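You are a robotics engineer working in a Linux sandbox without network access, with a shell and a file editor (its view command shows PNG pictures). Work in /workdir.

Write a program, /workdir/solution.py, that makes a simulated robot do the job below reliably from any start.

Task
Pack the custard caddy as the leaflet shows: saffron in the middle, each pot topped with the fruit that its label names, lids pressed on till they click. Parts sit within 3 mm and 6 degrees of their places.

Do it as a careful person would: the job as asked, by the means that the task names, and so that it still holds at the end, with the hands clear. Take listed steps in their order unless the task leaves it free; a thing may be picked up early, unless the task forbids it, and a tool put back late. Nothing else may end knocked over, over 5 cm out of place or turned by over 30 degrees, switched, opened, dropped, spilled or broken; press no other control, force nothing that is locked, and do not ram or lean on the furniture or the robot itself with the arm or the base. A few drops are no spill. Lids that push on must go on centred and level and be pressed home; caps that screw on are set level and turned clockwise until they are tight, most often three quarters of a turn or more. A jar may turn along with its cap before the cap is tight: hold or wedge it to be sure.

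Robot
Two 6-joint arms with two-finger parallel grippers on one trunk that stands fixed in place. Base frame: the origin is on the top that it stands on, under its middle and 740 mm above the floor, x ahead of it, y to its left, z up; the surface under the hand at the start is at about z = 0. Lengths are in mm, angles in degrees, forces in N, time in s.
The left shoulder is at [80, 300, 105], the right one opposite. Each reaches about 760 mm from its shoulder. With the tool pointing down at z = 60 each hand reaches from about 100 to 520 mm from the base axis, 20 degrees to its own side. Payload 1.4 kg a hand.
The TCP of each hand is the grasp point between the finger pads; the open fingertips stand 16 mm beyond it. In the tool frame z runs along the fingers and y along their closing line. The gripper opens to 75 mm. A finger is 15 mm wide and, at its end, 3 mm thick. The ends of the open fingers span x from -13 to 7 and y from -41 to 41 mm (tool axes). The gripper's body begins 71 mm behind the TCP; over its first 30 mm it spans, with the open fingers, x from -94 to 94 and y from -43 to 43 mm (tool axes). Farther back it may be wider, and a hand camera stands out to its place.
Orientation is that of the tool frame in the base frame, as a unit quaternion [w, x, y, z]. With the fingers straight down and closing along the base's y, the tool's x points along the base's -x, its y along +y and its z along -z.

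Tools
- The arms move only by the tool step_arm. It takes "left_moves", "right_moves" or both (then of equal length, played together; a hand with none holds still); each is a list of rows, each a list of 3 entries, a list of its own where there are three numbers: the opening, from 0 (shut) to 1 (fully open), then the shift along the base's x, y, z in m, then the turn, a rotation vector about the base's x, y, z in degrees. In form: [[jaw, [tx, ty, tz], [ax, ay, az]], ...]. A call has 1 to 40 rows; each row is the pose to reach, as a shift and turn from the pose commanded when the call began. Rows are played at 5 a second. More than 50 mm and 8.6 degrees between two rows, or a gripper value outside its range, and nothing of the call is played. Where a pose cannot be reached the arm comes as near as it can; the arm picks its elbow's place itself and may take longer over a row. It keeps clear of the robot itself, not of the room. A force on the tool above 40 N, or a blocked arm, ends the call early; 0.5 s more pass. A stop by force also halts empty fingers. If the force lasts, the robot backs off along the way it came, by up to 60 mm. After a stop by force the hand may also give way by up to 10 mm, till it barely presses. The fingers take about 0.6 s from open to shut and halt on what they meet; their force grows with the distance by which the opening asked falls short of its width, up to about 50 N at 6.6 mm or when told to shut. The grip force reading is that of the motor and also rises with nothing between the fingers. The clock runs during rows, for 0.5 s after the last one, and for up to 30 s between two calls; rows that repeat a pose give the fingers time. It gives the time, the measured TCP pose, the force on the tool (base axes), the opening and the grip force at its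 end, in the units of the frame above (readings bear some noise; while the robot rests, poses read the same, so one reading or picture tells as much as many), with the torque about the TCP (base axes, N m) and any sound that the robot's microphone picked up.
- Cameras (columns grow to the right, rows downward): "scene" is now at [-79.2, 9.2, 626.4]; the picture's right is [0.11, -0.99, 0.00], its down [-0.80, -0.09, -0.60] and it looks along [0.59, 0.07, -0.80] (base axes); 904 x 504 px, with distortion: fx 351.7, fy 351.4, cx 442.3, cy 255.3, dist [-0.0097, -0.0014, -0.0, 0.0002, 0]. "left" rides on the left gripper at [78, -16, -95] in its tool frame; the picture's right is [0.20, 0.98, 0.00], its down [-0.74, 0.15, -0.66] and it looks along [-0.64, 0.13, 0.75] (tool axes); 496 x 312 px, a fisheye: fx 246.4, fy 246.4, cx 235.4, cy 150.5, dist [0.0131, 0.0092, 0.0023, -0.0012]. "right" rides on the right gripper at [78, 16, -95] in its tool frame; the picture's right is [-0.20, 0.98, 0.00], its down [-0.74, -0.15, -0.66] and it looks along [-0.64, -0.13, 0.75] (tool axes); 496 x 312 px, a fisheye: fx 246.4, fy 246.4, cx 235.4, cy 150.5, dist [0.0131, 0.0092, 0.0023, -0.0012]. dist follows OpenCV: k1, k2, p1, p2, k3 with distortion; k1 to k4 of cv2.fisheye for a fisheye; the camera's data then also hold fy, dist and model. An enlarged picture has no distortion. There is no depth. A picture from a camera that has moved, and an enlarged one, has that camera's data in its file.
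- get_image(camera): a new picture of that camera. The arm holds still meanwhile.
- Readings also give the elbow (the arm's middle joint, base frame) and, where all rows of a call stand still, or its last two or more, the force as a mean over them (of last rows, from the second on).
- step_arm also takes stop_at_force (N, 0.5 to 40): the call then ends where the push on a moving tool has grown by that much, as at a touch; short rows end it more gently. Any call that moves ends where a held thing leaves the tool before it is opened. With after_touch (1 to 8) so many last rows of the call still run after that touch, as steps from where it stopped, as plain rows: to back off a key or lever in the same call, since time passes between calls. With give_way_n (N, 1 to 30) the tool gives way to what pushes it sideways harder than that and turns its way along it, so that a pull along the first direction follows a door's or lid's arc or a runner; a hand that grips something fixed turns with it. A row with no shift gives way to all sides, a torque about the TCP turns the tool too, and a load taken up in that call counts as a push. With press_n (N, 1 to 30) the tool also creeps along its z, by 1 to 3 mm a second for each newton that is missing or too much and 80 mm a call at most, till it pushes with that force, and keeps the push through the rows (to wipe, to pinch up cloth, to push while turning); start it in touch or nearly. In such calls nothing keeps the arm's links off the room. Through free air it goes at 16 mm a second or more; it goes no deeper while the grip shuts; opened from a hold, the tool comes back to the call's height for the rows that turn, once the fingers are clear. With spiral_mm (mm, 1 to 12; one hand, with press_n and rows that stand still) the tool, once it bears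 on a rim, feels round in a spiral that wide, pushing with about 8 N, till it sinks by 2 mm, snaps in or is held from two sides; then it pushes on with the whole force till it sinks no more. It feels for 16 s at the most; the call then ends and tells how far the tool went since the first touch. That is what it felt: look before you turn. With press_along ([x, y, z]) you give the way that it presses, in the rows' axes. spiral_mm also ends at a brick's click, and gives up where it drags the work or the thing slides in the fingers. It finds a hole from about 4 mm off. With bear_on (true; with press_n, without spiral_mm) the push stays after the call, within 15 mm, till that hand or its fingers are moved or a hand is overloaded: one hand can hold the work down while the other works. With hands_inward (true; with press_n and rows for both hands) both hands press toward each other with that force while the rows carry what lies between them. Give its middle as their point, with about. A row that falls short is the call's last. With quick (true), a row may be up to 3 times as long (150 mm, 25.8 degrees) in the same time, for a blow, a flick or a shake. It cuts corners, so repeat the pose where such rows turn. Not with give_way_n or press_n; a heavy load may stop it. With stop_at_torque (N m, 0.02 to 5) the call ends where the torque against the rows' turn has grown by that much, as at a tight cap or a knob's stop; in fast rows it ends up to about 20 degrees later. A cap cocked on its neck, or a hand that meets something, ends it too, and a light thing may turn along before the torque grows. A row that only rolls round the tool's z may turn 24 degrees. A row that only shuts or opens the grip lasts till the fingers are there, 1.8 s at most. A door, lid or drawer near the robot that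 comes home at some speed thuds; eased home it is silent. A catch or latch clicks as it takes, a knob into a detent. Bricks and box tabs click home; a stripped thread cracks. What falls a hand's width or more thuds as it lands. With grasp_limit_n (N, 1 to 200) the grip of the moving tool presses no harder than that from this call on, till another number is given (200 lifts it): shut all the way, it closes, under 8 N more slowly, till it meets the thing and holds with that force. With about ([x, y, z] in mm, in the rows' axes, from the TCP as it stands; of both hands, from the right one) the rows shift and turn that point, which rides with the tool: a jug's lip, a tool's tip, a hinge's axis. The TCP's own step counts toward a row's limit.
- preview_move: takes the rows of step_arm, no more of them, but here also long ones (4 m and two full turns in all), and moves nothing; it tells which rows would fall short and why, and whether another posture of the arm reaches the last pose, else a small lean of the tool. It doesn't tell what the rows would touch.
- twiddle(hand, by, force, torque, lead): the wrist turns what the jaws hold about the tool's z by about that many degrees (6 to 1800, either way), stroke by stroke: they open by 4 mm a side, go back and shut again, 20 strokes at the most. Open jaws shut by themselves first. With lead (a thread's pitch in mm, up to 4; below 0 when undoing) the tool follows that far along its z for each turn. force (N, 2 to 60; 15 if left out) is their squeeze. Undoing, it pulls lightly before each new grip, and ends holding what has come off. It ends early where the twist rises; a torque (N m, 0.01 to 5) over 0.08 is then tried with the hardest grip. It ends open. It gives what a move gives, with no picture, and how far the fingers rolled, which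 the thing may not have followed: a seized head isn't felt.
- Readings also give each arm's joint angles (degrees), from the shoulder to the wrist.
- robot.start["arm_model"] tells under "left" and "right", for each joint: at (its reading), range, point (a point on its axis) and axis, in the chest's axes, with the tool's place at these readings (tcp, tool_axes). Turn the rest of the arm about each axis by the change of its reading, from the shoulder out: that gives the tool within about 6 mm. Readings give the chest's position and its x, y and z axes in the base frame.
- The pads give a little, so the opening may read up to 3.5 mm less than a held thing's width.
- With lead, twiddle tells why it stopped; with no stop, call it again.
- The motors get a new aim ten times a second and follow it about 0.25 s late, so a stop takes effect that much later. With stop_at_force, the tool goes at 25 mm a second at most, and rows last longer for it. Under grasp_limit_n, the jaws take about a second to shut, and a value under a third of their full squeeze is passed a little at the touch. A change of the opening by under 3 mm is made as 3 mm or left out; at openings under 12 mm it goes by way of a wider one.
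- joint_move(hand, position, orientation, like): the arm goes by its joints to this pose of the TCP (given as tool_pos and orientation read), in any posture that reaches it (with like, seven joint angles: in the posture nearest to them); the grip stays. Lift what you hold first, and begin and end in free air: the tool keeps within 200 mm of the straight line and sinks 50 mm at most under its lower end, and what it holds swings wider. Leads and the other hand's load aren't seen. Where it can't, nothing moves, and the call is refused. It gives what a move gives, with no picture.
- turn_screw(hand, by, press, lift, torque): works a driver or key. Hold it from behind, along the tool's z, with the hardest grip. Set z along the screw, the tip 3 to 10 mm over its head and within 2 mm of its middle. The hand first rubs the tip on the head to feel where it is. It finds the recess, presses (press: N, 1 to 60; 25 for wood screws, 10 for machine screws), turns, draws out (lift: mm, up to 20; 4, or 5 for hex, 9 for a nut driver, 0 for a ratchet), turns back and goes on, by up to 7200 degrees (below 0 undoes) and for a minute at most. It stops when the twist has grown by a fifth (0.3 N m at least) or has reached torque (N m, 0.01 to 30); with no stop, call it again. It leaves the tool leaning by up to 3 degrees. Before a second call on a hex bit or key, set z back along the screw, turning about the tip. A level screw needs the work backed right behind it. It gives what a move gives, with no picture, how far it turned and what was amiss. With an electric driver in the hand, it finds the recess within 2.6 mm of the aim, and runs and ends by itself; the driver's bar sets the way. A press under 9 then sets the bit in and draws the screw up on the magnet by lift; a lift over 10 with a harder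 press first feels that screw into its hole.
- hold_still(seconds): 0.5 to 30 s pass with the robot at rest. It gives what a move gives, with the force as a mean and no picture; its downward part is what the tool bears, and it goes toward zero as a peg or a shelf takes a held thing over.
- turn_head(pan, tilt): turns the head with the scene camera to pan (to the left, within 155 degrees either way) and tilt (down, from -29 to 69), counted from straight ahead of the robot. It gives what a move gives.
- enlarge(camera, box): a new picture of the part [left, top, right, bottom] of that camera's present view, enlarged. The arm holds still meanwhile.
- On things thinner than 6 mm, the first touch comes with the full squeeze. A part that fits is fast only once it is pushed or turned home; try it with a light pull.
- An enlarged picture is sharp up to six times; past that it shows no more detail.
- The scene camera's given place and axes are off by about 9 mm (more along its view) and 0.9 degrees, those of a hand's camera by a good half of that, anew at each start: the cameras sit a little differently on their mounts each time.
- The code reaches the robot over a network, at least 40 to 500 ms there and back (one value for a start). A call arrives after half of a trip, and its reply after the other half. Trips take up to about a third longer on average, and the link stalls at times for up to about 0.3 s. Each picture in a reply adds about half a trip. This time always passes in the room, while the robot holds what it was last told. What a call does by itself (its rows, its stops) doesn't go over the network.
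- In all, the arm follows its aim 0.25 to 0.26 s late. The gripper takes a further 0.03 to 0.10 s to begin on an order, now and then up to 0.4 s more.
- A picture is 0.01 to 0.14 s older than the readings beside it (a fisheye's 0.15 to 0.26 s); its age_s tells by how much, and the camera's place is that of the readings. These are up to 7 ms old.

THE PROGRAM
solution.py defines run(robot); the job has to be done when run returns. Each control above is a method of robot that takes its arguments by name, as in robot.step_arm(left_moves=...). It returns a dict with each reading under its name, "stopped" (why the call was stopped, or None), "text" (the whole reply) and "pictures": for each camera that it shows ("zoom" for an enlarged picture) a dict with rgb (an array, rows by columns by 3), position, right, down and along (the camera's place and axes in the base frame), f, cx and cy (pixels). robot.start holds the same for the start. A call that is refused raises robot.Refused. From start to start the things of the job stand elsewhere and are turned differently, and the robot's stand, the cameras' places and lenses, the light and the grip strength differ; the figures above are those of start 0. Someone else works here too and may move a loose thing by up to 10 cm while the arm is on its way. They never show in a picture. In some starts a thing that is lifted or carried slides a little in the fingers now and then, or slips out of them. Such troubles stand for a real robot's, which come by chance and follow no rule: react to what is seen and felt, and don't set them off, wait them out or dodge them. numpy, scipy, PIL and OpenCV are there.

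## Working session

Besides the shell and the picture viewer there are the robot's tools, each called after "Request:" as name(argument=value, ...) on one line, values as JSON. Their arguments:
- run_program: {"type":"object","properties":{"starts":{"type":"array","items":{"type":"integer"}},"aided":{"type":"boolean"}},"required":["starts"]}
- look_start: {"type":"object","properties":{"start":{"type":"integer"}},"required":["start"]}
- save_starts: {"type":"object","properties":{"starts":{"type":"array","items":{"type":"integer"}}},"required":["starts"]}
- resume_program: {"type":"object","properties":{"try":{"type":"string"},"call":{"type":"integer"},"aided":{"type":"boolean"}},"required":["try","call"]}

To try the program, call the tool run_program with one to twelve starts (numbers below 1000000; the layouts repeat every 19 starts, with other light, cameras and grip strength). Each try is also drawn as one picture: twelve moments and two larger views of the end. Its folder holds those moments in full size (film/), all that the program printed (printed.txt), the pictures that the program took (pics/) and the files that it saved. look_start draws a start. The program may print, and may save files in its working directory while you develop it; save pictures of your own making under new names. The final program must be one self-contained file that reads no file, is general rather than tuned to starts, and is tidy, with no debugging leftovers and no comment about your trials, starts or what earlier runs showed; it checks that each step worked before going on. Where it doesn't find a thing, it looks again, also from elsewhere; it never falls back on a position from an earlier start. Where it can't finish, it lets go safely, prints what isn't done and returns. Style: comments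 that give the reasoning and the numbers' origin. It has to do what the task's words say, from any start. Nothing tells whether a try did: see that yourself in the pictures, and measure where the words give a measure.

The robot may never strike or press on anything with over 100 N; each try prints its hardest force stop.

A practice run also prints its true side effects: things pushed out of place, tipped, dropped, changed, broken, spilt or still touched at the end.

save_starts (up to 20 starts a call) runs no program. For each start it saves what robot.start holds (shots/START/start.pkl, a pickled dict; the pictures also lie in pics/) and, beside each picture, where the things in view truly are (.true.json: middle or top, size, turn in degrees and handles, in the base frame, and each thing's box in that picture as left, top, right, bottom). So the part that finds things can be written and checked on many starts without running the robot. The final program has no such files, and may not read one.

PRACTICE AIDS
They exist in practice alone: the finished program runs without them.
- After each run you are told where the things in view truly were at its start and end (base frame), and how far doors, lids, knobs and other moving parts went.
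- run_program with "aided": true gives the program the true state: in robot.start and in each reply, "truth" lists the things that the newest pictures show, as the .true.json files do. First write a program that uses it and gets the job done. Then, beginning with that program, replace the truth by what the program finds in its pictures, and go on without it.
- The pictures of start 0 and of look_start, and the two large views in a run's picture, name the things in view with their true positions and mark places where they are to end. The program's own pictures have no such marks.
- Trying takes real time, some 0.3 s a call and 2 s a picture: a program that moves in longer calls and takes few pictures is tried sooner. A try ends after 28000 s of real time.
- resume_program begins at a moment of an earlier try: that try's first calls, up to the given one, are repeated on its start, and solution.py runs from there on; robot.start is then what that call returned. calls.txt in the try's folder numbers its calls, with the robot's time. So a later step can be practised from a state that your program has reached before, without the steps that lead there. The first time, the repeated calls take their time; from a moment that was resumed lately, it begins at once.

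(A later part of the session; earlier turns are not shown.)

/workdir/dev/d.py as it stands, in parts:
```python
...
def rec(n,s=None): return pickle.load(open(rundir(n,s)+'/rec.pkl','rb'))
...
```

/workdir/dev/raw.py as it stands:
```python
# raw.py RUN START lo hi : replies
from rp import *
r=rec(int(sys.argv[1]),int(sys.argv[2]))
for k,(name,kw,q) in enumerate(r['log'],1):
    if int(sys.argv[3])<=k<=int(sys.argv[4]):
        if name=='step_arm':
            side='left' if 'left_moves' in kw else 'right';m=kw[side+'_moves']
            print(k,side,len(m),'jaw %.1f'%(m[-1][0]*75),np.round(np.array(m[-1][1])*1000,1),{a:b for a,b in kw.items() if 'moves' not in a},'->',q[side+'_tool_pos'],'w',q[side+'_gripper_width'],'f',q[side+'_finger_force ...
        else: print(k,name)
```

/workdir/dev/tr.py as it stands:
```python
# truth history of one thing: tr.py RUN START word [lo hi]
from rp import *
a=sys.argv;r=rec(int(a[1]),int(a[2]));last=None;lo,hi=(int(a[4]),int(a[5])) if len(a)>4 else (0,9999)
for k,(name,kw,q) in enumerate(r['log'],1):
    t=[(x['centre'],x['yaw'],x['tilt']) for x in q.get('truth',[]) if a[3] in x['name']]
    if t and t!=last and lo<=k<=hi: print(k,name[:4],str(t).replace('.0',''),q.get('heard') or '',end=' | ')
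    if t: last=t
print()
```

```bash
cd /workdir/dev && python3 raw.py 39 246 178 200 | cut -c1-200; sed -n 88,110p ../runs/039_start246/trace.txt | cut -c1-200; python3 - <<'E'
from rp import *
r=rec(39,246)
for k,(name,kw,q) in enumerate(r['log'],1):
    if 157<=k<=200:
        t=[(x['centre'],x['yaw'],x['tilt']) for x in q.get('truth',[]) if 'custard pot' in x['name']]
        print(k,name,t,q.get('heard'))
E
```

```text
178 enlarge
179 left 6 jaw 0.0 [ -0.5   1.1 -23.5] {} -> [297.1, 112.9, 51.5] w 55.1 f 16.4 F [0.2, 0.4, 1.6]  
180 left 4 jaw 68.0 [ 1.  -0.7  2.7] {} -> [298.0, 112.6, 51.6] w 68.0 f 0.1 F [0.1, -0.7, 0.3]  
181 left 8 jaw 68.0 [ 1.3  0.1 43.8] {} -> [299.6, 112.0, 93.0] w 68.0 f 0.1 F [-0.7, 0.2, -0.2]  
182 enlarge
183 enlarge
184 left 11 jaw 50.0 [-146.9 -269.     4.9] {} -> [155.1, -156.6, 103.8] w 50.2 f 0.0 F [-0.1, 2.3, -0.9]  
185 enlarge
186 left 3 jaw 50.0 [ -5.   -1.8 -20.9] {} -> [149.1, -157.4, 77.1] w 50.2 f 0.0 F [0.4, -0.9, -1.6]  
187 enlarge
188 left 6 jaw 50.0 [ -3.1  -2.3 -28.4] {} -> [146.5, -160.4, 56.0] w 50.2 f 0.1 F [0.1, -0.2, -0.2]  
189 left 6 jaw 50.0 [ -2.1  -0.8 -25.5] {} -> [144.8, -161.4, 30.4] w 50.2 f 0.0 F [0.3, -0.1, -0.5]  
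190 enlarge
191 left 4 jaw 0.0 [ 0.8 -1.1  4.4] {'grasp_limit_n': 3} -> [144.9, -163.0, 32.3] w 29.6 f 4.3 F [-0.8, 0.3, -0.4]  
192 left 8 jaw 0.0 [ 1.3 -0.2 44.7] {} -> [146.1, -162.9, 70.8] w 29.6 f 3.0 F [-0.8, 0.5, -0.4]  
193 enlarge
194 left 21 jaw 0.0 [119.8 145.    7. ] {} -> [263.7, -18.3, 79.8] w 29.6 f 3.2 F [2.2, -2.5, 0.4]  
195 left 21 jaw 0.0 [120.9 121.1  19.1] {} -> [384.4, 101.6, 98.6] w 27.7 f 5.1 F [1.8, -1.5, 0.4]  
196 left 4 jaw 0.0 [10.1 10.9  2.4] {} -> [395.0, 111.9, 100.6] w 27.7 f 4.9 F [1.2, -0.7, 0.7]  
197 enlarge
198 enlarge
199 left 5 jaw 0.0 [  3.3   5.  -21.6] {} -> [398.4, 118.3, 84.0] w 27.7 f 5.3 F [-0.4, 0.6, 0.1]  
200 enlarge
175 caddy caddy sc 0.90 sh 0.33 d [-0.5 -0.7 -0.1] [ 0.3  0.  -0.1] tilt 0
177 in hand pot sc 0.66 sh 0.78 d [-0.1  0.3 -0. ] [-0.1 -0.7 -0. ] tilt 0 (0.66 0.66)
178 caddy caddy sc 0.86 sh 0.33 d [-0.   0.2  0.1] [-0.1 -0.   0.1] tilt 0
178 above [-0.9 -0.1  0.2] [ 0.4  0.3 -0.1] F [-0.4, 0.2, -0.6] w 55.1   
179 down [0.5 0.3 1. ] [ 0.3  0.1 -0. ] F [0.2, 0.4, 1.6] w 55.1   
182 caddy caddy sc 0.81 sh 0.34 d [ 0.8  0.9 -0.2] [-0.   0.1  0.2] tilt 0
183 placed pot sc 0.72 sh 0.76 d [-0.3 -0.2 -0.3] [-0.2 -0.3 -0. ] tilt 0 (0.72 0.72) TRUE tilt 0 z [11.0, 64.0] local [ 50.  -49.5  38. ] yaw 164 seen [ 50.2 -49.7  37.4] yaw 80
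183 plan strawberry strawberry cost 8.8 left final (True, False, 0) lean 8 at [ 136. -157.   15.]
185 inspect strawberry sc 0.79 sh 1.00 d [-1.3 -0.2 -0.7] [ 0.   0.  -0.2] tilt 0
187 inspect strawberry sc 0.85 sh 1.00 d [ 0.  -0.5  0.9] [ 0.   0.  -0.3] tilt 0
190 inspect strawberry sc 0.83 sh 1.00 d [-0.2 -0.2  0.7] [0.  0.  2.1] tilt 0
190 before grip [ 0.6  0.5 -1.2] [-0.1  0.1 -0.1] F [0.3, -0.1, -0.5] w 50.2   
191 gripped w 29.6 f 4.3
193 in hand strawberry sc 0.78 sh 0.59 d [-0.4 -0.2 -0. ] [-0.   0.   0.5] tilt 0 (0.78 0.77)
193 way -2.3 ends 0.3
197 in hand strawberry sc 0.75 sh 0.50 d [-1.1 -2.9  5.9] [ 0.  -0.  -0.7] tilt 0 (0.31 0.75)
198 caddy caddy sc 0.85 sh 0.41 d [ 0.6  1.4 -0.2] [ 0.2 -0.1  0. ] tilt 0
200 in hand strawberry sc 0.78 sh 0.50 d [ 0.1  0.  -0. ] [ 0. -0.  0.] tilt 0 (0.78 0.78)
201 caddy caddy sc 0.84 sh 0.34 d [ 0.1 -0.  -0.3] [-0.  -0.1 -0. ] tilt 0
212 caddy caddy sc 0.88 sh 0.34 d [-1.2 -0.   0. ] [ 0.   0.2 -0.1] tilt 0
215 caddy caddy sc 0.85 sh 0.36 d [ 0.   0.5 -0. ] [0.1 0.1 0.1] tilt 0
215 down [-0.   0.6 -0.7] [ 0.1  0.1 -0. ] F [-0.2, 0.6, 1.1] w 27.7 1.0  
217 caddy caddy sc 0.84 sh 0.36 d [ 0.2 -0.2 -0. ] [-0.1 -0.   0. ] tilt 0
157 step_arm [([384.0, 471.0, 33.0], 86.0, 17), ([399.0, 114.0, 38.0], 51.0, 0), ([399.0, 14.0, 38.0], -150.0, 0), ([299.0, 15.0, 38.0], 58.0, 0)] None
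158 step_arm [([384.0, 471.0, 33.0], 86.0, 17), ([399.0, 114.0, 38.0], 51.0, 0), ([399.0, 14.0, 38.0], -150.0, 0), ([299.0, 15.0, 38.0], 58.0, 0)] None
159 step_arm [([384.0, 471.0, 33.0], 86.0, 17), ([399.0, 114.0, 38.0], 51.0, 0), ([399.0, 14.0, 38.0], -150.0, 0), ([299.0, 15.0, 38.0], 58.0, 0)] None
160 enlarge [([384.0, 471.0, 33.0], 86.0, 17), ([399.0, 114.0, 38.0], 51.0, 0), ([399.0, 14.0, 38.0], -150.0, 0), ([299.0, 15.0, 38.0], 58.0, 0)] None
161 enlarge [([384.0, 471.0, 33.0], 86.0, 17), ([399.0, 114.0, 38.0], 51.0, 0), ([399.0, 14.0, 38.0], -150.0, 0), ([299.0, 15.0, 38.0], 58.0, 0)] None
162 step_arm [([384.0, 471.0, 33.0], 86.0, 17), ([399.0, 114.0, 38.0], 51.0, 0), ([399.0, 14.0, 38.0], -150.0, 0), ([299.0, 15.0, 38.0], 58.0, 0)] None
163 enlarge [([384.0, 471.0, 33.0], 86.0, 17), ([399.0, 114.0, 38.0], 51.0, 0), ([399.0, 14.0, 38.0], -150.0, 0), ([299.0, 15.0, 38.0], 58.0, 0)] None
164 step_arm [([384.0, 471.0, 33.0], 86.0, 17), ([399.0, 114.0, 38.0], 51.0, 0), ([399.0, 14.0, 38.0], -150.0, 0), ([299.0, 15.0, 38.0], 58.0, 0)] None
165 enlarge [([384.0, 471.0, 33.0], 86.0, 17), ([399.0, 114.0, 38.0], 51.0, 0), ([399.0, 14.0, 38.0], -150.0, 0), ([299.0, 15.0, 38.0], 58.0, 0)] None
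166 step_arm [([384.0, 471.0, 33.0], 86.0, 17), ([399.0, 114.0, 38.0], 51.0, 0), ([399.0, 14.0, 38.0], -150.0, 0), ([299.0, 15.0, 38.0], 58.0, 0)] None
167 step_arm [([384.0, 471.0, 33.0], 86.0, 17), ([399.0, 114.0, 38.0], 51.0, 0), ([399.0, 14.0, 38.0], -150.0, 0), ([299.0, 15.0, 38.0], 58.0, 0)] None
168 enlarge [([384.0, 471.0, 33.0], 86.0, 17), ([399.0, 114.0, 38.0], 51.0, 0), ([399.0, 14.0, 38.0], -150.0, 0), ([299.0, 15.0, 38.0], 58.0, 0)] None
169 step_arm [([382.0, 472.0, 33.0], 83.0, 16), ([399.0, 114.0, 38.0], 51.0, 0), ([399.0, 14.0, 38.0], -150.0, 0), ([299.0, 15.0, 38.0], 58.0, 0)] None
170 step_arm [([382.0, 472.0, 69.0], 83.0, 16), ([399.0, 114.0, 38.0], 51.0, 0), ([399.0, 14.0, 38.0], -150.0, 0), ([299.0, 15.0, 38.0], 58.0, 0)] None
171 enlarge [([382.0, 472.0, 69.0], 83.0, 16), ([399.0, 114.0, 38.0], 51.0, 0), ([399.0, 14.0, 38.0], -150.0, 0), ([299.0, 15.0, 38.0], 58.0, 0)] None
172 step_arm [([353.0, 183.0, 73.0], 9.0, 4), ([399.0, 114.0, 38.0], 51.0, 0), ([399.0, 14.0, 38.0], -150.0, 0), ([299.0, 15.0, 38.0], 58.0, 0)] None
173 step_arm [([296.0, 115.0, 71.0], -16.0, 0), ([399.0, 114.0, 38.0], 51.0, 0), ([399.0, 14.0, 38.0], -150.0, 0), ([299.0, 15.0, 38.0], 58.0, 0)] None
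174 enlarge [([296.0, 115.0, 71.0], -16.0, 0), ([399.0, 114.0, 38.0], 51.0, 0), ([399.0, 14.0, 38.0], -150.0, 0), ([299.0, 15.0, 38.0], 58.0, 0)] None
175 enlarge [([296.0, 115.0, 71.0], -16.0, 0), ([399.0, 114.0, 38.0], 51.0, 0), ([399.0, 14.0, 38.0], -150.0, 0), ([299.0, 15.0, 38.0], 58.0, 0)] None
176 step_arm [([298.0, 114.0, 59.0], -16.0, 0), ([399.0, 114.0, 38.0], 51.0, 0), ([399.0, 14.0, 38.0], -150.0, 0), ([299.0, 15.0, 38.0], 58.0, 0)] None
177 enlarge [([298.0, 114.0, 59.0], -16.0, 0), ([399.0, 114.0, 38.0], 51.0, 0), ([399.0, 14.0, 38.0], -150.0, 0), ([299.0, 15.0, 38.0], 58.0, 0)] None
178 enlarge [([298.0, 114.0, 59.0], -16.0, 0), ([399.0, 114.0, 38.0], 51.0, 0), ([399.0, 14.0, 38.0], -150.0, 0), ([299.0, 15.0, 38.0], 58.0, 0)] None
179 step_arm [([299.0, 114.0, 38.0], -16.0, 0), ([399.0, 114.0, 38.0], 51.0, 0), ([399.0, 14.0, 38.0], -150.0, 0), ([299.0, 15.0, 38.0], 58.0, 0)] None
180 step_arm [([299.0, 114.0, 38.0], -16.0, 0), ([399.0, 114.0, 38.0], 51.0, 0), ([399.0, 14.0, 38.0], -150.0, 0), ([299.0, 15.0, 38.0], 58.0, 0)] None
181 step_arm [([299.0, 114.0, 38.0], -16.0, 0), ([399.0, 114.0, 38.0], 51.0, 0), ([399.0, 14.0, 38.0], -150.0, 0), ([299.0, 15.0, 38.0], 58.0, 0)] None
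182 enlarge [([299.0, 114.0, 38.0], -16.0, 0), ([399.0, 114.0, 38.0], 51.0, 0), ([399.0, 14.0, 38.0], -150.0, 0), ([299.0, 15.0, 38.0], 58.0, 0)] None
183 enlarge [([299.0, 114.0, 38.0], -16.0, 0), ([399.0, 114.0, 38.0], 51.0, 0), ([399.0, 14.0, 38.0], -150.0, 0), ([299.0, 15.0, 38.0], 58.0, 0)] None
184 step_arm [([299.0, 114.0, 38.0], -16.0, 0), ([399.0, 114.0, 38.0], 51.0, 0), ([399.0, 14.0, 38.0], -150.0, 0), ([299.0, 15.0, 38.0], 58.0, 0)] None
185 enlarge [([299.0, 114.0, 38.0], -16.0, 0), ([399.0, 114.0, 38.0], 51.0, 0), ([399.0, 14.0, 38.0], -150.0, 0), ([299.0, 15.0, 38.0], 58.0, 0)] None
186 step_arm [([299.0, 114.0, 38.0], -16.0, 0), ([399.0, 114.0, 38.0], 51.0, 0), ([399.0, 14.0, 38.0], -150.0, 0), ([299.0, 15.0, 38.0], 58.0, 0)] None
187 enlarge [([299.0, 114.0, 38.0], -16.0, 0), ([399.0, 114.0, 38.0], 51.0, 0), ([399.0, 14.0, 38.0], -150.0, 0), ([299.0, 15.0, 38.0], 58.0, 0)] None
188 step_arm [([299.0, 114.0, 38.0], -16.0, 0), ([399.0, 114.0, 38.0], 51.0, 0), ([399.0, 14.0, 38.0], -150.0, 0), ([299.0, 15.0, 38.0], 58.0, 0)] None
189 step_arm [([299.0, 114.0, 38.0], -16.0, 0), ([399.0, 114.0, 38.0], 51.0, 0), ([399.0, 14.0, 38.0], -150.0, 0), ([299.0, 15.0, 38.0], 58.0, 0)] None
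190 enlarge [([299.0, 114.0, 38.0], -16.0, 0), ([399.0, 114.0, 38.0], 51.0, 0), ([399.0, 14.0, 38.0], -150.0, 0), ([299.0, 15.0, 38.0], 58.0, 0)] None
191 step_arm [([299.0, 114.0, 38.0], -16.0, 0), ([399.0, 114.0, 38.0], 51.0, 0), ([399.0, 14.0, 38.0], -150.0, 0), ([299.0, 15.0, 38.0], 58.0, 0)] None
192 step_arm [([299.0, 114.0, 38.0], -16.0, 0), ([399.0, 114.0, 38.0], 51.0, 0), ([399.0, 14.0, 38.0], -150.0, 0), ([299.0, 15.0, 38.0], 58.0, 0)] None
193 enlarge [([299.0, 114.0, 38.0], -16.0, 0), ([399.0, 114.0, 38.0], 51.0, 0), ([399.0, 14.0, 38.0], -150.0, 0), ([299.0, 15.0, 38.0], 58.0, 0)] None
194 step_arm [([299.0, 114.0, 38.0], -16.0, 0), ([399.0, 114.0, 38.0], 51.0, 0), ([399.0, 14.0, 38.0], -150.0, 0), ([299.0, 15.0, 38.0], 58.0, 0)] None
195 step_arm [([299.0, 114.0, 38.0], -16.0, 0), ([399.0, 114.0, 38.0], 51.0, 0), ([399.0, 14.0, 38.0], -150.0, 0), ([304.0, 18.0, 48.0], 67.0, 51)] None
196 step_arm [([299.0, 114.0, 38.0], -16.0, 0), ([399.0, 114.0, 38.0], 51.0, 0), ([399.0, 14.0, 38.0], -150.0, 0), ([304.0, 18.0, 48.0], 67.0, 51)] None
197 enlarge [([299.0, 114.0, 38.0], -16.0, 0), ([399.0, 114.0, 38.0], 51.0, 0), ([399.0, 14.0, 38.0], -150.0, 0), ([304.0, 18.0, 48.0], 67.0, 51)] None
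198 enlarge [([299.0, 114.0, 38.0], -16.0, 0), ([399.0, 114.0, 38.0], 51.0, 0), ([399.0, 14.0, 38.0], -150.0, 0), ([304.0, 18.0, 48.0], 67.0, 51)] None
199 step_arm [([299.0, 114.0, 38.0], -16.0, 0), ([399.0, 114.0, 38.0], 51.0, 0), ([399.0, 14.0, 38.0], -150.0, 0), ([304.0, 18.0, 48.0], 67.0, 51)] None
200 enlarge [([299.0, 114.0, 38.0], -16.0, 0), ([399.0, 114.0, 38.0], 51.0, 0), ([399.0, 14.0, 38.0], -150.0, 0), ([304.0, 18.0, 48.0], 67.0, 51)] None
```

```bash
cd /workdir && cat src/60_room.py; grep -n "way" dev/trace.py; grep -h " way " runs/03[0289]*/trace.txt | awk '{print $3, $5}' | sort -n | head -70 | tr '\n' ';'
```

```text
# ---------------------------------------------------------------------------
# What is known to stand on the table, and ways through it.
# ---------------------------------------------------------------------------

TRAVEL_MARGIN = 16.0


class Thing:
    def __init__(self, shape, T):
        self.shape, self.pose = shape, T

    @property
    def middle(self):
        return place_of(self.pose, self.shape.solid.middle)

    @property
    def cloud(self):
        return place_of(self.pose, self.shape.solid.cloud)

    @property
    def outline(self):
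        """Points whose hull is its shape, closer than the solid's where that is known."""
        return place_of(self.pose, getattr(self.shape, "hull", self.shape.solid).cloud)

    def own(self, points):
        return (points - self.pose[:3, 3]) @ self.pose[:3, :3]

    def distance(self, points):
        return self.shape.solid.distance(self.own(points))


ROBOT_PARTS = [Thing(Post, pose())] + [Thing(Plate, pose(p=foot)) for foot in FOOT.values()]


def clearance(tools, points, things):
    """For each tool pose, the least distance of its points from the table and the things."""
    world = place_of(tools, points)
    least = world[..., 2].min(-1)
    for thing in things:
        # Only points within 40 mm of a thing's bounds are worth measuring; more is ample anyway.
        cloud = thing.cloud
        near = np.all((world > cloud.min(0) - 40) & (world < cloud.max(0) + 40), -1)
        distance = np.full(near.shape, 40.0)
        distance[near] = thing.distance(world[near])
        least = np.minimum(least, distance.min(-1))
    return least


def own_room(model, tools, points):
    """How far the hand's points stay from its upper arm, whose axis the robot keeps 50 mm from."""
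    link = model.foot @ link_poses(model.joints_for(tools))[1]
    local = place_of(inv(link) @ tools, points) - JOINT_AT[1]
    local[..., 2] -= np.clip(local[..., 2], 0, UPPER_ARM)
    return norm(local).min(-1) - 50


def way_between(model, start, goal, points, things):
    """The most direct path of joint readings that keeps a margin; None if all would hit something.

    Detours rise at both ends. They may also swing outward, for the hand to turn near its own
    shoulder, or inward, to pass the leaflet.
    """
    def margin_of(tools):
        return min(clearance(tools, points, things).min(), own_room(model, tools, points).min() + 12)

    ends = model.tool_at(np.array([start, goal]))
    at_ends, heights = margin_of(ends), ends[:, 2, 3]
    outward = unit((ends[:, :3, 3] - model.foot[:3, 3]) * [1, 1, 0])
    detours = sorted(zip(*grid([0, 40, -40, 80, -80, -130], [0, 15, 30, 50, 75, 110, 150])),
                     key=lambda detour: 1.5 * abs(detour[0]) + detour[1])
    best, best_margin = None, min(at_ends, 0) - 8
    for detour in [None] + detours:
        stations = [start, goal]
        if detour:
            raised = shifted(ends, UP * (heights.max() + detour[1] - heights)[:, None])
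            between = np.array([raised[0], *shifted(raised, detour[0] * outward), raised[1]]) if detour[0] else raised
            stations[1:1] = np.clip(model.joints_for(between), JOINT_LOW, JOINT_HIGH)
        path = np.vstack([np.linspace(a, b, 2 + int(abs(b - a).max() / (2 * DEG)))[1:]
                          for a, b in zip(stations, stations[1:])])
        margin = margin_of(model.tool_at(path))
        if margin > best_margin + 0.5:
            best, best_margin = path, margin
        if margin >= min(TRAVEL_MARGIN, at_ends - 1):
            break
    log("way", best_margin, at_ends)
    return best


def outlooks(model, point, distances, things, room, upward=0.0):
    """Tool poses with `room` around the hand, from which its camera sees a point.

    The point lies straight ahead, or `upward` by that angle in the picture, away from the fingers.
    """
    azimuth = np.arctan2(*(point - model.foot[:3, 3])[1::-1])
    heading, lean, roll, distance = grid(np.arange(-90, 91, 22.5) * DEG + azimuth, np.arange(-30, 41, 14) * DEG,
                                         np.array([-24, 0, 24]) * DEG, distances)
    tools = pose(tool_axes(heading, lean) @ rot_about(X, roll))
    sights = tools @ model.mount @ pose(rot_about(X, upward))
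    tools[:, :3, 3] = point - distance[:, None] * sights[:, :3, 2] - sights[:, :3, 3]
    tools, points = tools[model.slack(tools) > 2 * DEG], hand_points(FULL_OPENING, model.mount)
    return tools[(own_room(model, tools, points) > 10) & (clearance(tools, points, things) > room)]
58:    elif tag=='way':
-47.9 ;-14.4 ;-8.0 ;-5.9 ;-5.9 ;-2.3 0.3;-1.1 ;-1.0 ;something in;something in;something in;something in;something in;0.2 ;0.8 ;2.7 ;2.7 ;2.8 ;2.9 -0.7;3.1 ;3.2 ;3.4 ;3.9 ;4.0 ;5.3 ;5.4 ;5.4 ;5.6 ;5.7 ;5.8 ;5.9 ;6.0 ;6.0 ;6.1 ;6.3 ;6.7 ;6.8 ;6.9 ;6.9 ;6.9 ;7.0 ;7.2 ;7.4 ;7.6 ;7.7 ;7.8 ;7.9 ;
```

```bash
cd /workdir/dev && cat rp.py trace.py; ls ../runs/039_start246/state* | head -30
```

```text
from d import *
import sol
PARTS={p.name:p for p in (POT,LID,TIN,BANANA,GRAPE,STRAWBERRY,APPLE,LEMON)}
def entries(n,s,tag=None,name=None):
    d=rundir(n,s);r=pickle.load(open(d+'/rec.pkl','rb'));out=[];off=next(p['n']-i-1 for i,l in enumerate(r['log']) for p in l[2]['pictures'].values())
    for t,k,nm,e in r['L']:
        if (tag is None or t in tag) and (name is None or nm==name):
            v=mkview(d,k,e['camera'],e['f'],e['centre']);v.hidden=np.unpackbits(e['hidden'])[:v.hidden.size].reshape(v.hidden.shape).copy()
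            out.append(dict(e,tag=t,n=k,name=nm,view=v,reply=r['log'][k-1-off][2]))
    return out,r
def st(A,B):
    s=step_between(A,B);return '%s %s'%(s[:3].round(1),(s[3:]/DEG).round(1))
SH={x.name:x for x in (POT,LID,TIN,BANANA,GRAPE,STRAWBERRY,APPLE,LEMON,Board,Leaflet,Post,Plate,Caddy)}
class FakeRobot:
    Refused=KeyError
    def __init__(s,start): s.start=start
def job_at(n,s,k):
    d=pickle.load(open(rundir(n,s)+'/state_%04d.pkl'%k,'rb'));j=Job(FakeRobot(d['start']));f=lambda L:[Thing(SH[n],T) for n,T in L]
    j.caddy=Thing(Caddy,d['caddy']);j.fixed=f(d['fixed']);j.loose=f(d['loose']);j.packed={(SH[p],w):Thing(SH[p],T) for p,w,T in d['packed']}
    for a,(e,lead,jaw,c) in zip(j.arms,d['arms']): a.model=ArmModel(a.side,a.model.given_mount,e);a.lead,a.jaw,a.calibrated=lead,jaw,c
    return j

import traceback as _tb
np.set_printoptions(suppress=True,linewidth=200,precision=1)
_L=[];_F=open('trace.txt','w');_S={}
_NM={'pot':'custard pot','lid':'dome lid','tin':'saffron tin','banana':'banana slice','grape':'seedless grape','strawberry':'ripe strawberry','apple':'apple piece','lemon':'lemon wedge'}
def _st(A,B):
    s=step_between(A,B);return '%s %s'%(s[:3].round(1),(s[3:]/DEG).round(1))
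def _snap(tag,v,shape,T):
    im=np.clip(v.rgb[...,::-1]*min(2.5,130/max(v.rgb.mean(),1)),0,255).astype(np.uint8).copy()
    rows=shape.edges(place_of(inv(T),v.eye));W=place_of(T,rows[:,:3]);P=v.project(W)
    for p,o in zip(P,v.shows(W)):
        if abs(p).max()<5000: cv2.circle(im,(int(p[0]*8),int(p[1]*8)),10,(0,255,0) if o else (255,0,0),-1,cv2.LINE_AA,3)
    cv2.imwrite('dbg_%04d_%s.jpg'%(_S['R'].n,tag),im)
def _pack(v): return dict(n=v.n,camera=v.camera,f=v.f,centre=v.centre,hidden=np.packbits(v.hidden),white=v.white,screens=[(x.shape.name,x.pose) for x in v.screens])
def _truths(shape):
    R=_S['R'];j=_S['job'];tr=R.truth or [];c=[x for x in tr if x['name']=='custard caddy'] or _S.get('c');_S['c']=c
    if not c: return []
    M=j.caddy.pose@inv(standing(*c[0]['centre'][:2],0,c[0]['yaw']*DEG)@pose(p=(0,2.5,0)))
    L=[(place_of(M,x['centre']),x['tilt']) for x in tr if x['name']==_NM[shape.name]]
    return [(p,t) for p,t in L if min([norm(y.middle-p) for y in j.packed.values() if y.shape is shape]+[99])>9]
def _true(shape,T):
    m=place_of(T,shape.solid.middle);L=_truths(shape)
    if not L: return ' TRUE none'
    p,t=min(L,key=lambda x:norm(x[0]-m));return ' TRUE off %s t%d'%((m-p).round(),t)
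def _scene(th):
    j=_S['job'];return dict(supports=[(x.shape.name,x.pose) for x in j.boards+[j.caddy]+list(j.packed.values())],truths=_truths(th.shape))
_vi=View.__init__
def _vi2(self,picture,camera): _vi(self,picture,camera);self.n=picture.get('n')
View.__init__=_vi2
def log(tag,*a):
    R=_S['R'];t=''
    if tag=='plan' or tag=='TROUBLE': _save()
    if tag in('caddy','inspect','in hand','placed'):
        v,shape,f,T=a[:4];m=pose(p=shape.solid.middle)
        t='%s sc %.2f sh %.2f d %s tilt %.0f'%(shape.name,f.score,f.shown,_st(T@m,f.pose@m),tilt_of(f.pose)/DEG);_snap(tag.replace(' ','')+'_'+shape.name,v,a[4] if len(a)>4 else shape,f.pose)
        if tag in('in hand','placed'): t+=' '+_S['slid']
        _L.append((tag,R.n,shape.name,dict(camera=v.camera,f=v.f,centre=v.centre,hidden=np.packbits(v.hidden),guess=T,pose=f.pose,score=f.score)))
        if tag=='placed' and R.truth:
            c=[x for x in R.truth if x['name']=='custard caddy'];k=[x for x in R.truth if x['name']==_NM[shape.name]]
            if k:
                x=min(k,key=lambda x:norm(np.array(x['centre'])-(f.pose@m)[:3,3]));t+=' TRUE tilt %s z %s'%(x['tilt'],x['foot_top_z'])
                if c: t+=' local %s'%place_of(inv(standing(*c[0]['centre'][:2],0,c[0]['yaw']*DEG)@pose(p=(0,2.5,0))),x['centre'])+' yaw %.0f'%((x['yaw']-c[0]['yaw']+180)%360-180)+' seen %s yaw %.0f'%(place_of(inv(_S['job'].caddy.pose),(f.pose@m)[:3,3]),yaw_of(inv(_S['job'].caddy.pose)@f.pose)/DEG)
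    elif tag=='survey': _S['known']=list(a[0].loose);t=' '.join('%s%s'%(x.shape.name[:3],x.middle.round().astype(int).tolist()) for x in [a[0].caddy]+a[0].loose).replace(', ',',')
    elif tag=='search':
        v=a[1];t=' '.join('%s%s'%(x.shape.name[:3],x.middle.round().astype(int).tolist()) for x in a[0].loose if x not in _S.get('known',[])).replace(', ',',')
    elif tag=='fallen':
        v,th,f,place=a;t='%s %s t%.0f %.2f %.2f %.2f'%(th.shape.name,th.middle.round(),tilt_of(f.pose)/DEG,f.score,f.shown,likeness(v,th.shape,f.pose))+_true(th.shape,f.pose)
        _L.append((tag,R.n,th.shape.name,dict(views=[_pack(v)],pose=f.pose,place=place,**_scene(th))))
    elif tag=='pinpoint':
        vs,th,val,T=a;t='%s %s t%.0f -> t%.0f value %.2f'%(th.shape.name,th.middle.round(),tilt_of(th.pose)/DEG,tilt_of(T)/DEG,val)+_true(th.shape,T);_snap('pin_'+th.shape.name,vs[1],th.shape,T)
        _L.append((tag,R.n,th.shape.name,dict(views=[_pack(v) for v in vs],guess=th.pose,pose=T,value=val,**_scene(th))))
    elif tag=='calibrated': t='%s fingers %.2f resid %s'%(a[0].side,a[1].score,np.array([norm(step_between(c,a[0].model.tool_at(q)@a[0].model.mount)[:3]) for q,c in a[2]]).round(1))
    elif tag=='opened':
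        if a[0]>-1.2: return
        t='%.1f'%a[0]
    elif tag=='slid':
        _S['slid']='(%.2f %.2f)'%a;return
    elif tag=='way':
        if a[0]>4: return
        t='%.1f ends %.1f'%a
    elif tag=='plan': t='%s %s cost %.1f %s final %s lean %.0f at %s'%(a[0].name,a[1],a[2].cost,a[2].arm.side,(a[2].goal.final,a[2].goal.any_spin,HOLDS[a[0]].index(a[2].hold)),180-tilt_of(a[2].grip)/DEG,a[3].middle.round())
    elif tag in('before grip','above','down'):
        r=a[0].reply;t='%s F %s w %.1f %s %s'%(_st(a[1],a[0].tool),r[a[0].side+'_force'],a[0].opening,a[2] if tag!='before grip' else '',r['stopped'] or '')
        t+=' '+' '.join(l for l in r['text'].splitlines() if 'sound' in l.lower() or 'click' in l.lower() or 'hear' in l.lower() or 'reach' in l.lower())
    elif tag=='slip': t='%s at %s: %s'%(a[1].thing.shape.name,a[1].thing.middle.round(),a[0].reply['stopped'])
    elif tag=='gripped': t='w %.1f f %.1f'%(a[0].opening,a[0].reply[a[0].side+'_finger_force'])
    else: t=' '.join(str(x) for x in a)
    print(R.n,tag,t,file=_F,flush=True)
_SH={x.name:x for x in (POT,LID,TIN,BANANA,GRAPE,STRAWBERRY,APPLE,LEMON,Board,Leaflet,Post,Plate,Caddy)}
def _save():
    j=_S['job'];f=lambda L:[(t.shape.name,t.pose) for t in L]
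    if j.caddy is not None: _pk.dump(dict(start=_S['R'].start,caddy=j.caddy.pose,fixed=f(j.fixed),loose=f(j.loose),packed=[(p.name,w,t.pose) for (p,w),t in j.packed.items()],head=j.head.camera,arms=[(a.model.errors,a.lead,a.jaw,a.calibrated) for a in j.arms]),open('state_%04d.pkl'%_S['R'].n,'wb'))
def _load(R,fn,n):
    d=_pk.load(open(fn,'rb'));now=R.start;R.start=d['start'];j=Job(R);f=lambda L:[Thing(_SH[n],T) for n,T in L];R.n=n
    j.caddy=Thing(Caddy,d['caddy']);j.fixed=f(d['fixed']);j.loose=f(d['loose']);j.packed={(_SH[p],w):Thing(_SH[p],T) for p,w,T in d['packed']}
    j.head=Head.__new__(Head);j.head.lens=Lens(R,'scene');j.head.camera=d['head'];j.head.calibrated=True
    r=R.hold_still(seconds=0.5)
    for a,(e,lead,jaw,c) in zip(j.arms,d['arms']):
        a.model=ArmModel(a.side,a.model.given_mount,e);a.lead,a.jaw,a.calibrated=lead,jaw,c;a.note(r)
    return j
_RESUME=None
def _experiment(job):
    try: job.pack_all();job.clear_hands()
    except Trouble as t: log('TROUBLE',t);job.work()
def run(robot):
    R=_S['R']=Rec(robot);t0=_tm.time();c0=_tm.process_time();job=_S['job']=_load(R,*_RESUME) if _RESUME else Job(R)
    try: _experiment(job) if _RESUME else (job.work(),job.report())
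    except (Exception,KeyboardInterrupt): print(_tb.format_exc()[-300:]);print(_tb.format_exc(),file=_F)
    finally:
        R.dump(L=_L,models={a.side:(a.model.given_mount,a.model.errors) for a in job.arms});print('calls',R.n,'real %.0f cpu %.0f'%(_tm.time()-t0,_tm.process_time()-c0));_F.flush()
../runs/039_start246/state_0059.pkl
../runs/039_start246/state_0083.pkl
../runs/039_start246/state_0106.pkl
../runs/039_start246/state_0135.pkl
../runs/039_start246/state_0161.pkl
../runs/039_start246/state_0183.pkl
../runs/039_start246/state_0240.pkl
../runs/039_start246/state_0267.pkl
../runs/039_start246/state_0293.pkl
../runs/039_start246/state_0354.pkl
../runs/039_start246/state_0370.pkl
../runs/039_start246/state_0400.pkl
../runs/039_start246/state_0440.pkl
../runs/039_start246/state_0460.pkl
../runs/039_start246/state_0492.pkl
../runs/039_start246/state_0514.pkl
../runs/039_start246/state_0545.pkl
../runs/039_start246/state_0550.pkl
../runs/039_start246/state_0567.pkl
../runs/039_start246/state_0600.pkl
../runs/039_start246/state_0622.pkl
../runs/039_start246/state_0654.pkl
../runs/039_start246/state_0673.pkl
../runs/039_start246/state_0706.pkl
../runs/039_start246/state_0724.pkl
../runs/039_start246/state_0757.pkl
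../runs/039_start246/state_0778.pkl
```

```bash
cd /workdir/dev && grep -n "TROUBLE\|slip\|pinpoint\|fallen" ../runs/039_start248/trace.txt | cut -c1-170 | head -30; ls ../runs/039_start248/state* | tr '\n' ' '; python3 tr.py 39 248 banana 250 700 | cut -c1-900
```

```text
121:248 slip banana at [ 378. -144.  103.]: stopped in row 17 (right hand): the held thing left the tool; the commanded pose is now the measured one
122:248 TROUBLE the banana slipped in the fingers
127:270 fallen banana [ 355. -125.   63.] t68 0.70 0.77 0.95 TRUE off [-11.  -2.  19.] t123
130:278 pinpoint banana [ 355. -126.   63.] t68 -> t58 value 0.60 TRUE off [-1.  1.  2.] t123
168:342 TROUBLE the banana can't be gripped
172:358 fallen banana [ 365. -123.   45.] t85 0.71 0.83 0.68 TRUE off [-1.  0.  2.] t123
175:366 pinpoint banana [ 366. -124.   45.] t85 -> t57 value 0.58 TRUE off [-1.  2.  2.] t123
182:375 TROUBLE the banana can't be gripped
186:390 fallen banana [ 366. -123.   45.] t57 0.73 0.87 0.69 TRUE off [0. 0. 1.] t123
189:398 pinpoint banana [ 366. -124.   45.] t57 -> t57 value 0.58 TRUE off [-1.  1.  2.] t123
196:407 TROUBLE the banana can't be gripped
200:422 fallen banana [ 366. -123.   44.] t82 0.74 0.83 0.70 TRUE off [0. 0. 1.] t123
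203:430 pinpoint banana [ 367. -124.   45.] t82 -> t57 value 0.58 TRUE off [-1.  2.  2.] t123
210:439 TROUBLE the banana can't be gripped
214:454 fallen banana [ 366. -123.   45.] t57 0.74 0.87 0.67 TRUE off [0. 0. 1.] t123
217:462 pinpoint banana [ 366. -124.   45.] t57 -> t57 value 0.58 TRUE off [-1.  1.  2.] t123
224:471 TROUBLE the banana can't be gripped
228:486 fallen banana [ 366. -123.   45.] t57 0.74 0.87 0.68 TRUE off [ 0. -1.  1.] t123
231:494 pinpoint banana [ 367. -125.   45.] t57 -> t58 value 0.59 TRUE off [-1.  1.  2.] t123
238:503 TROUBLE the banana can't be gripped
242:518 fallen banana [ 363. -123.   50.] t83 0.73 0.81 0.69 TRUE off [-2. -0.  6.] t123
245:526 pinpoint banana [ 364. -124.   50.] t83 -> t57 value 0.58 TRUE off [-1.  1.  3.] t123
252:535 TROUBLE the banana can't be gripped
../runs/039_start248/state_0060.pkl ../runs/039_start248/state_0090.pkl ../runs/039_start248/state_0121.pkl ../runs/039_start248/state_0148.pkl ../runs/039_start248/state_0172.pkl ../runs/039_start248/state_0200.pkl ../runs/039_start248/state_0236.pkl ../runs/039_start248/state_0248.pkl ../runs/039_start248/state_0281.pkl ../runs/039_start248/state_0309.pkl ../runs/039_start248/state_0342.pkl ../runs/039_start248/state_0375.pkl ../runs/039_start248/state_0407.pkl ../runs/039_start248/state_0439.pkl ../runs/039_start248/state_0471.pkl ../runs/039_start248/state_0503.pkl ../runs/039_start248/state_0535.pkl 
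```

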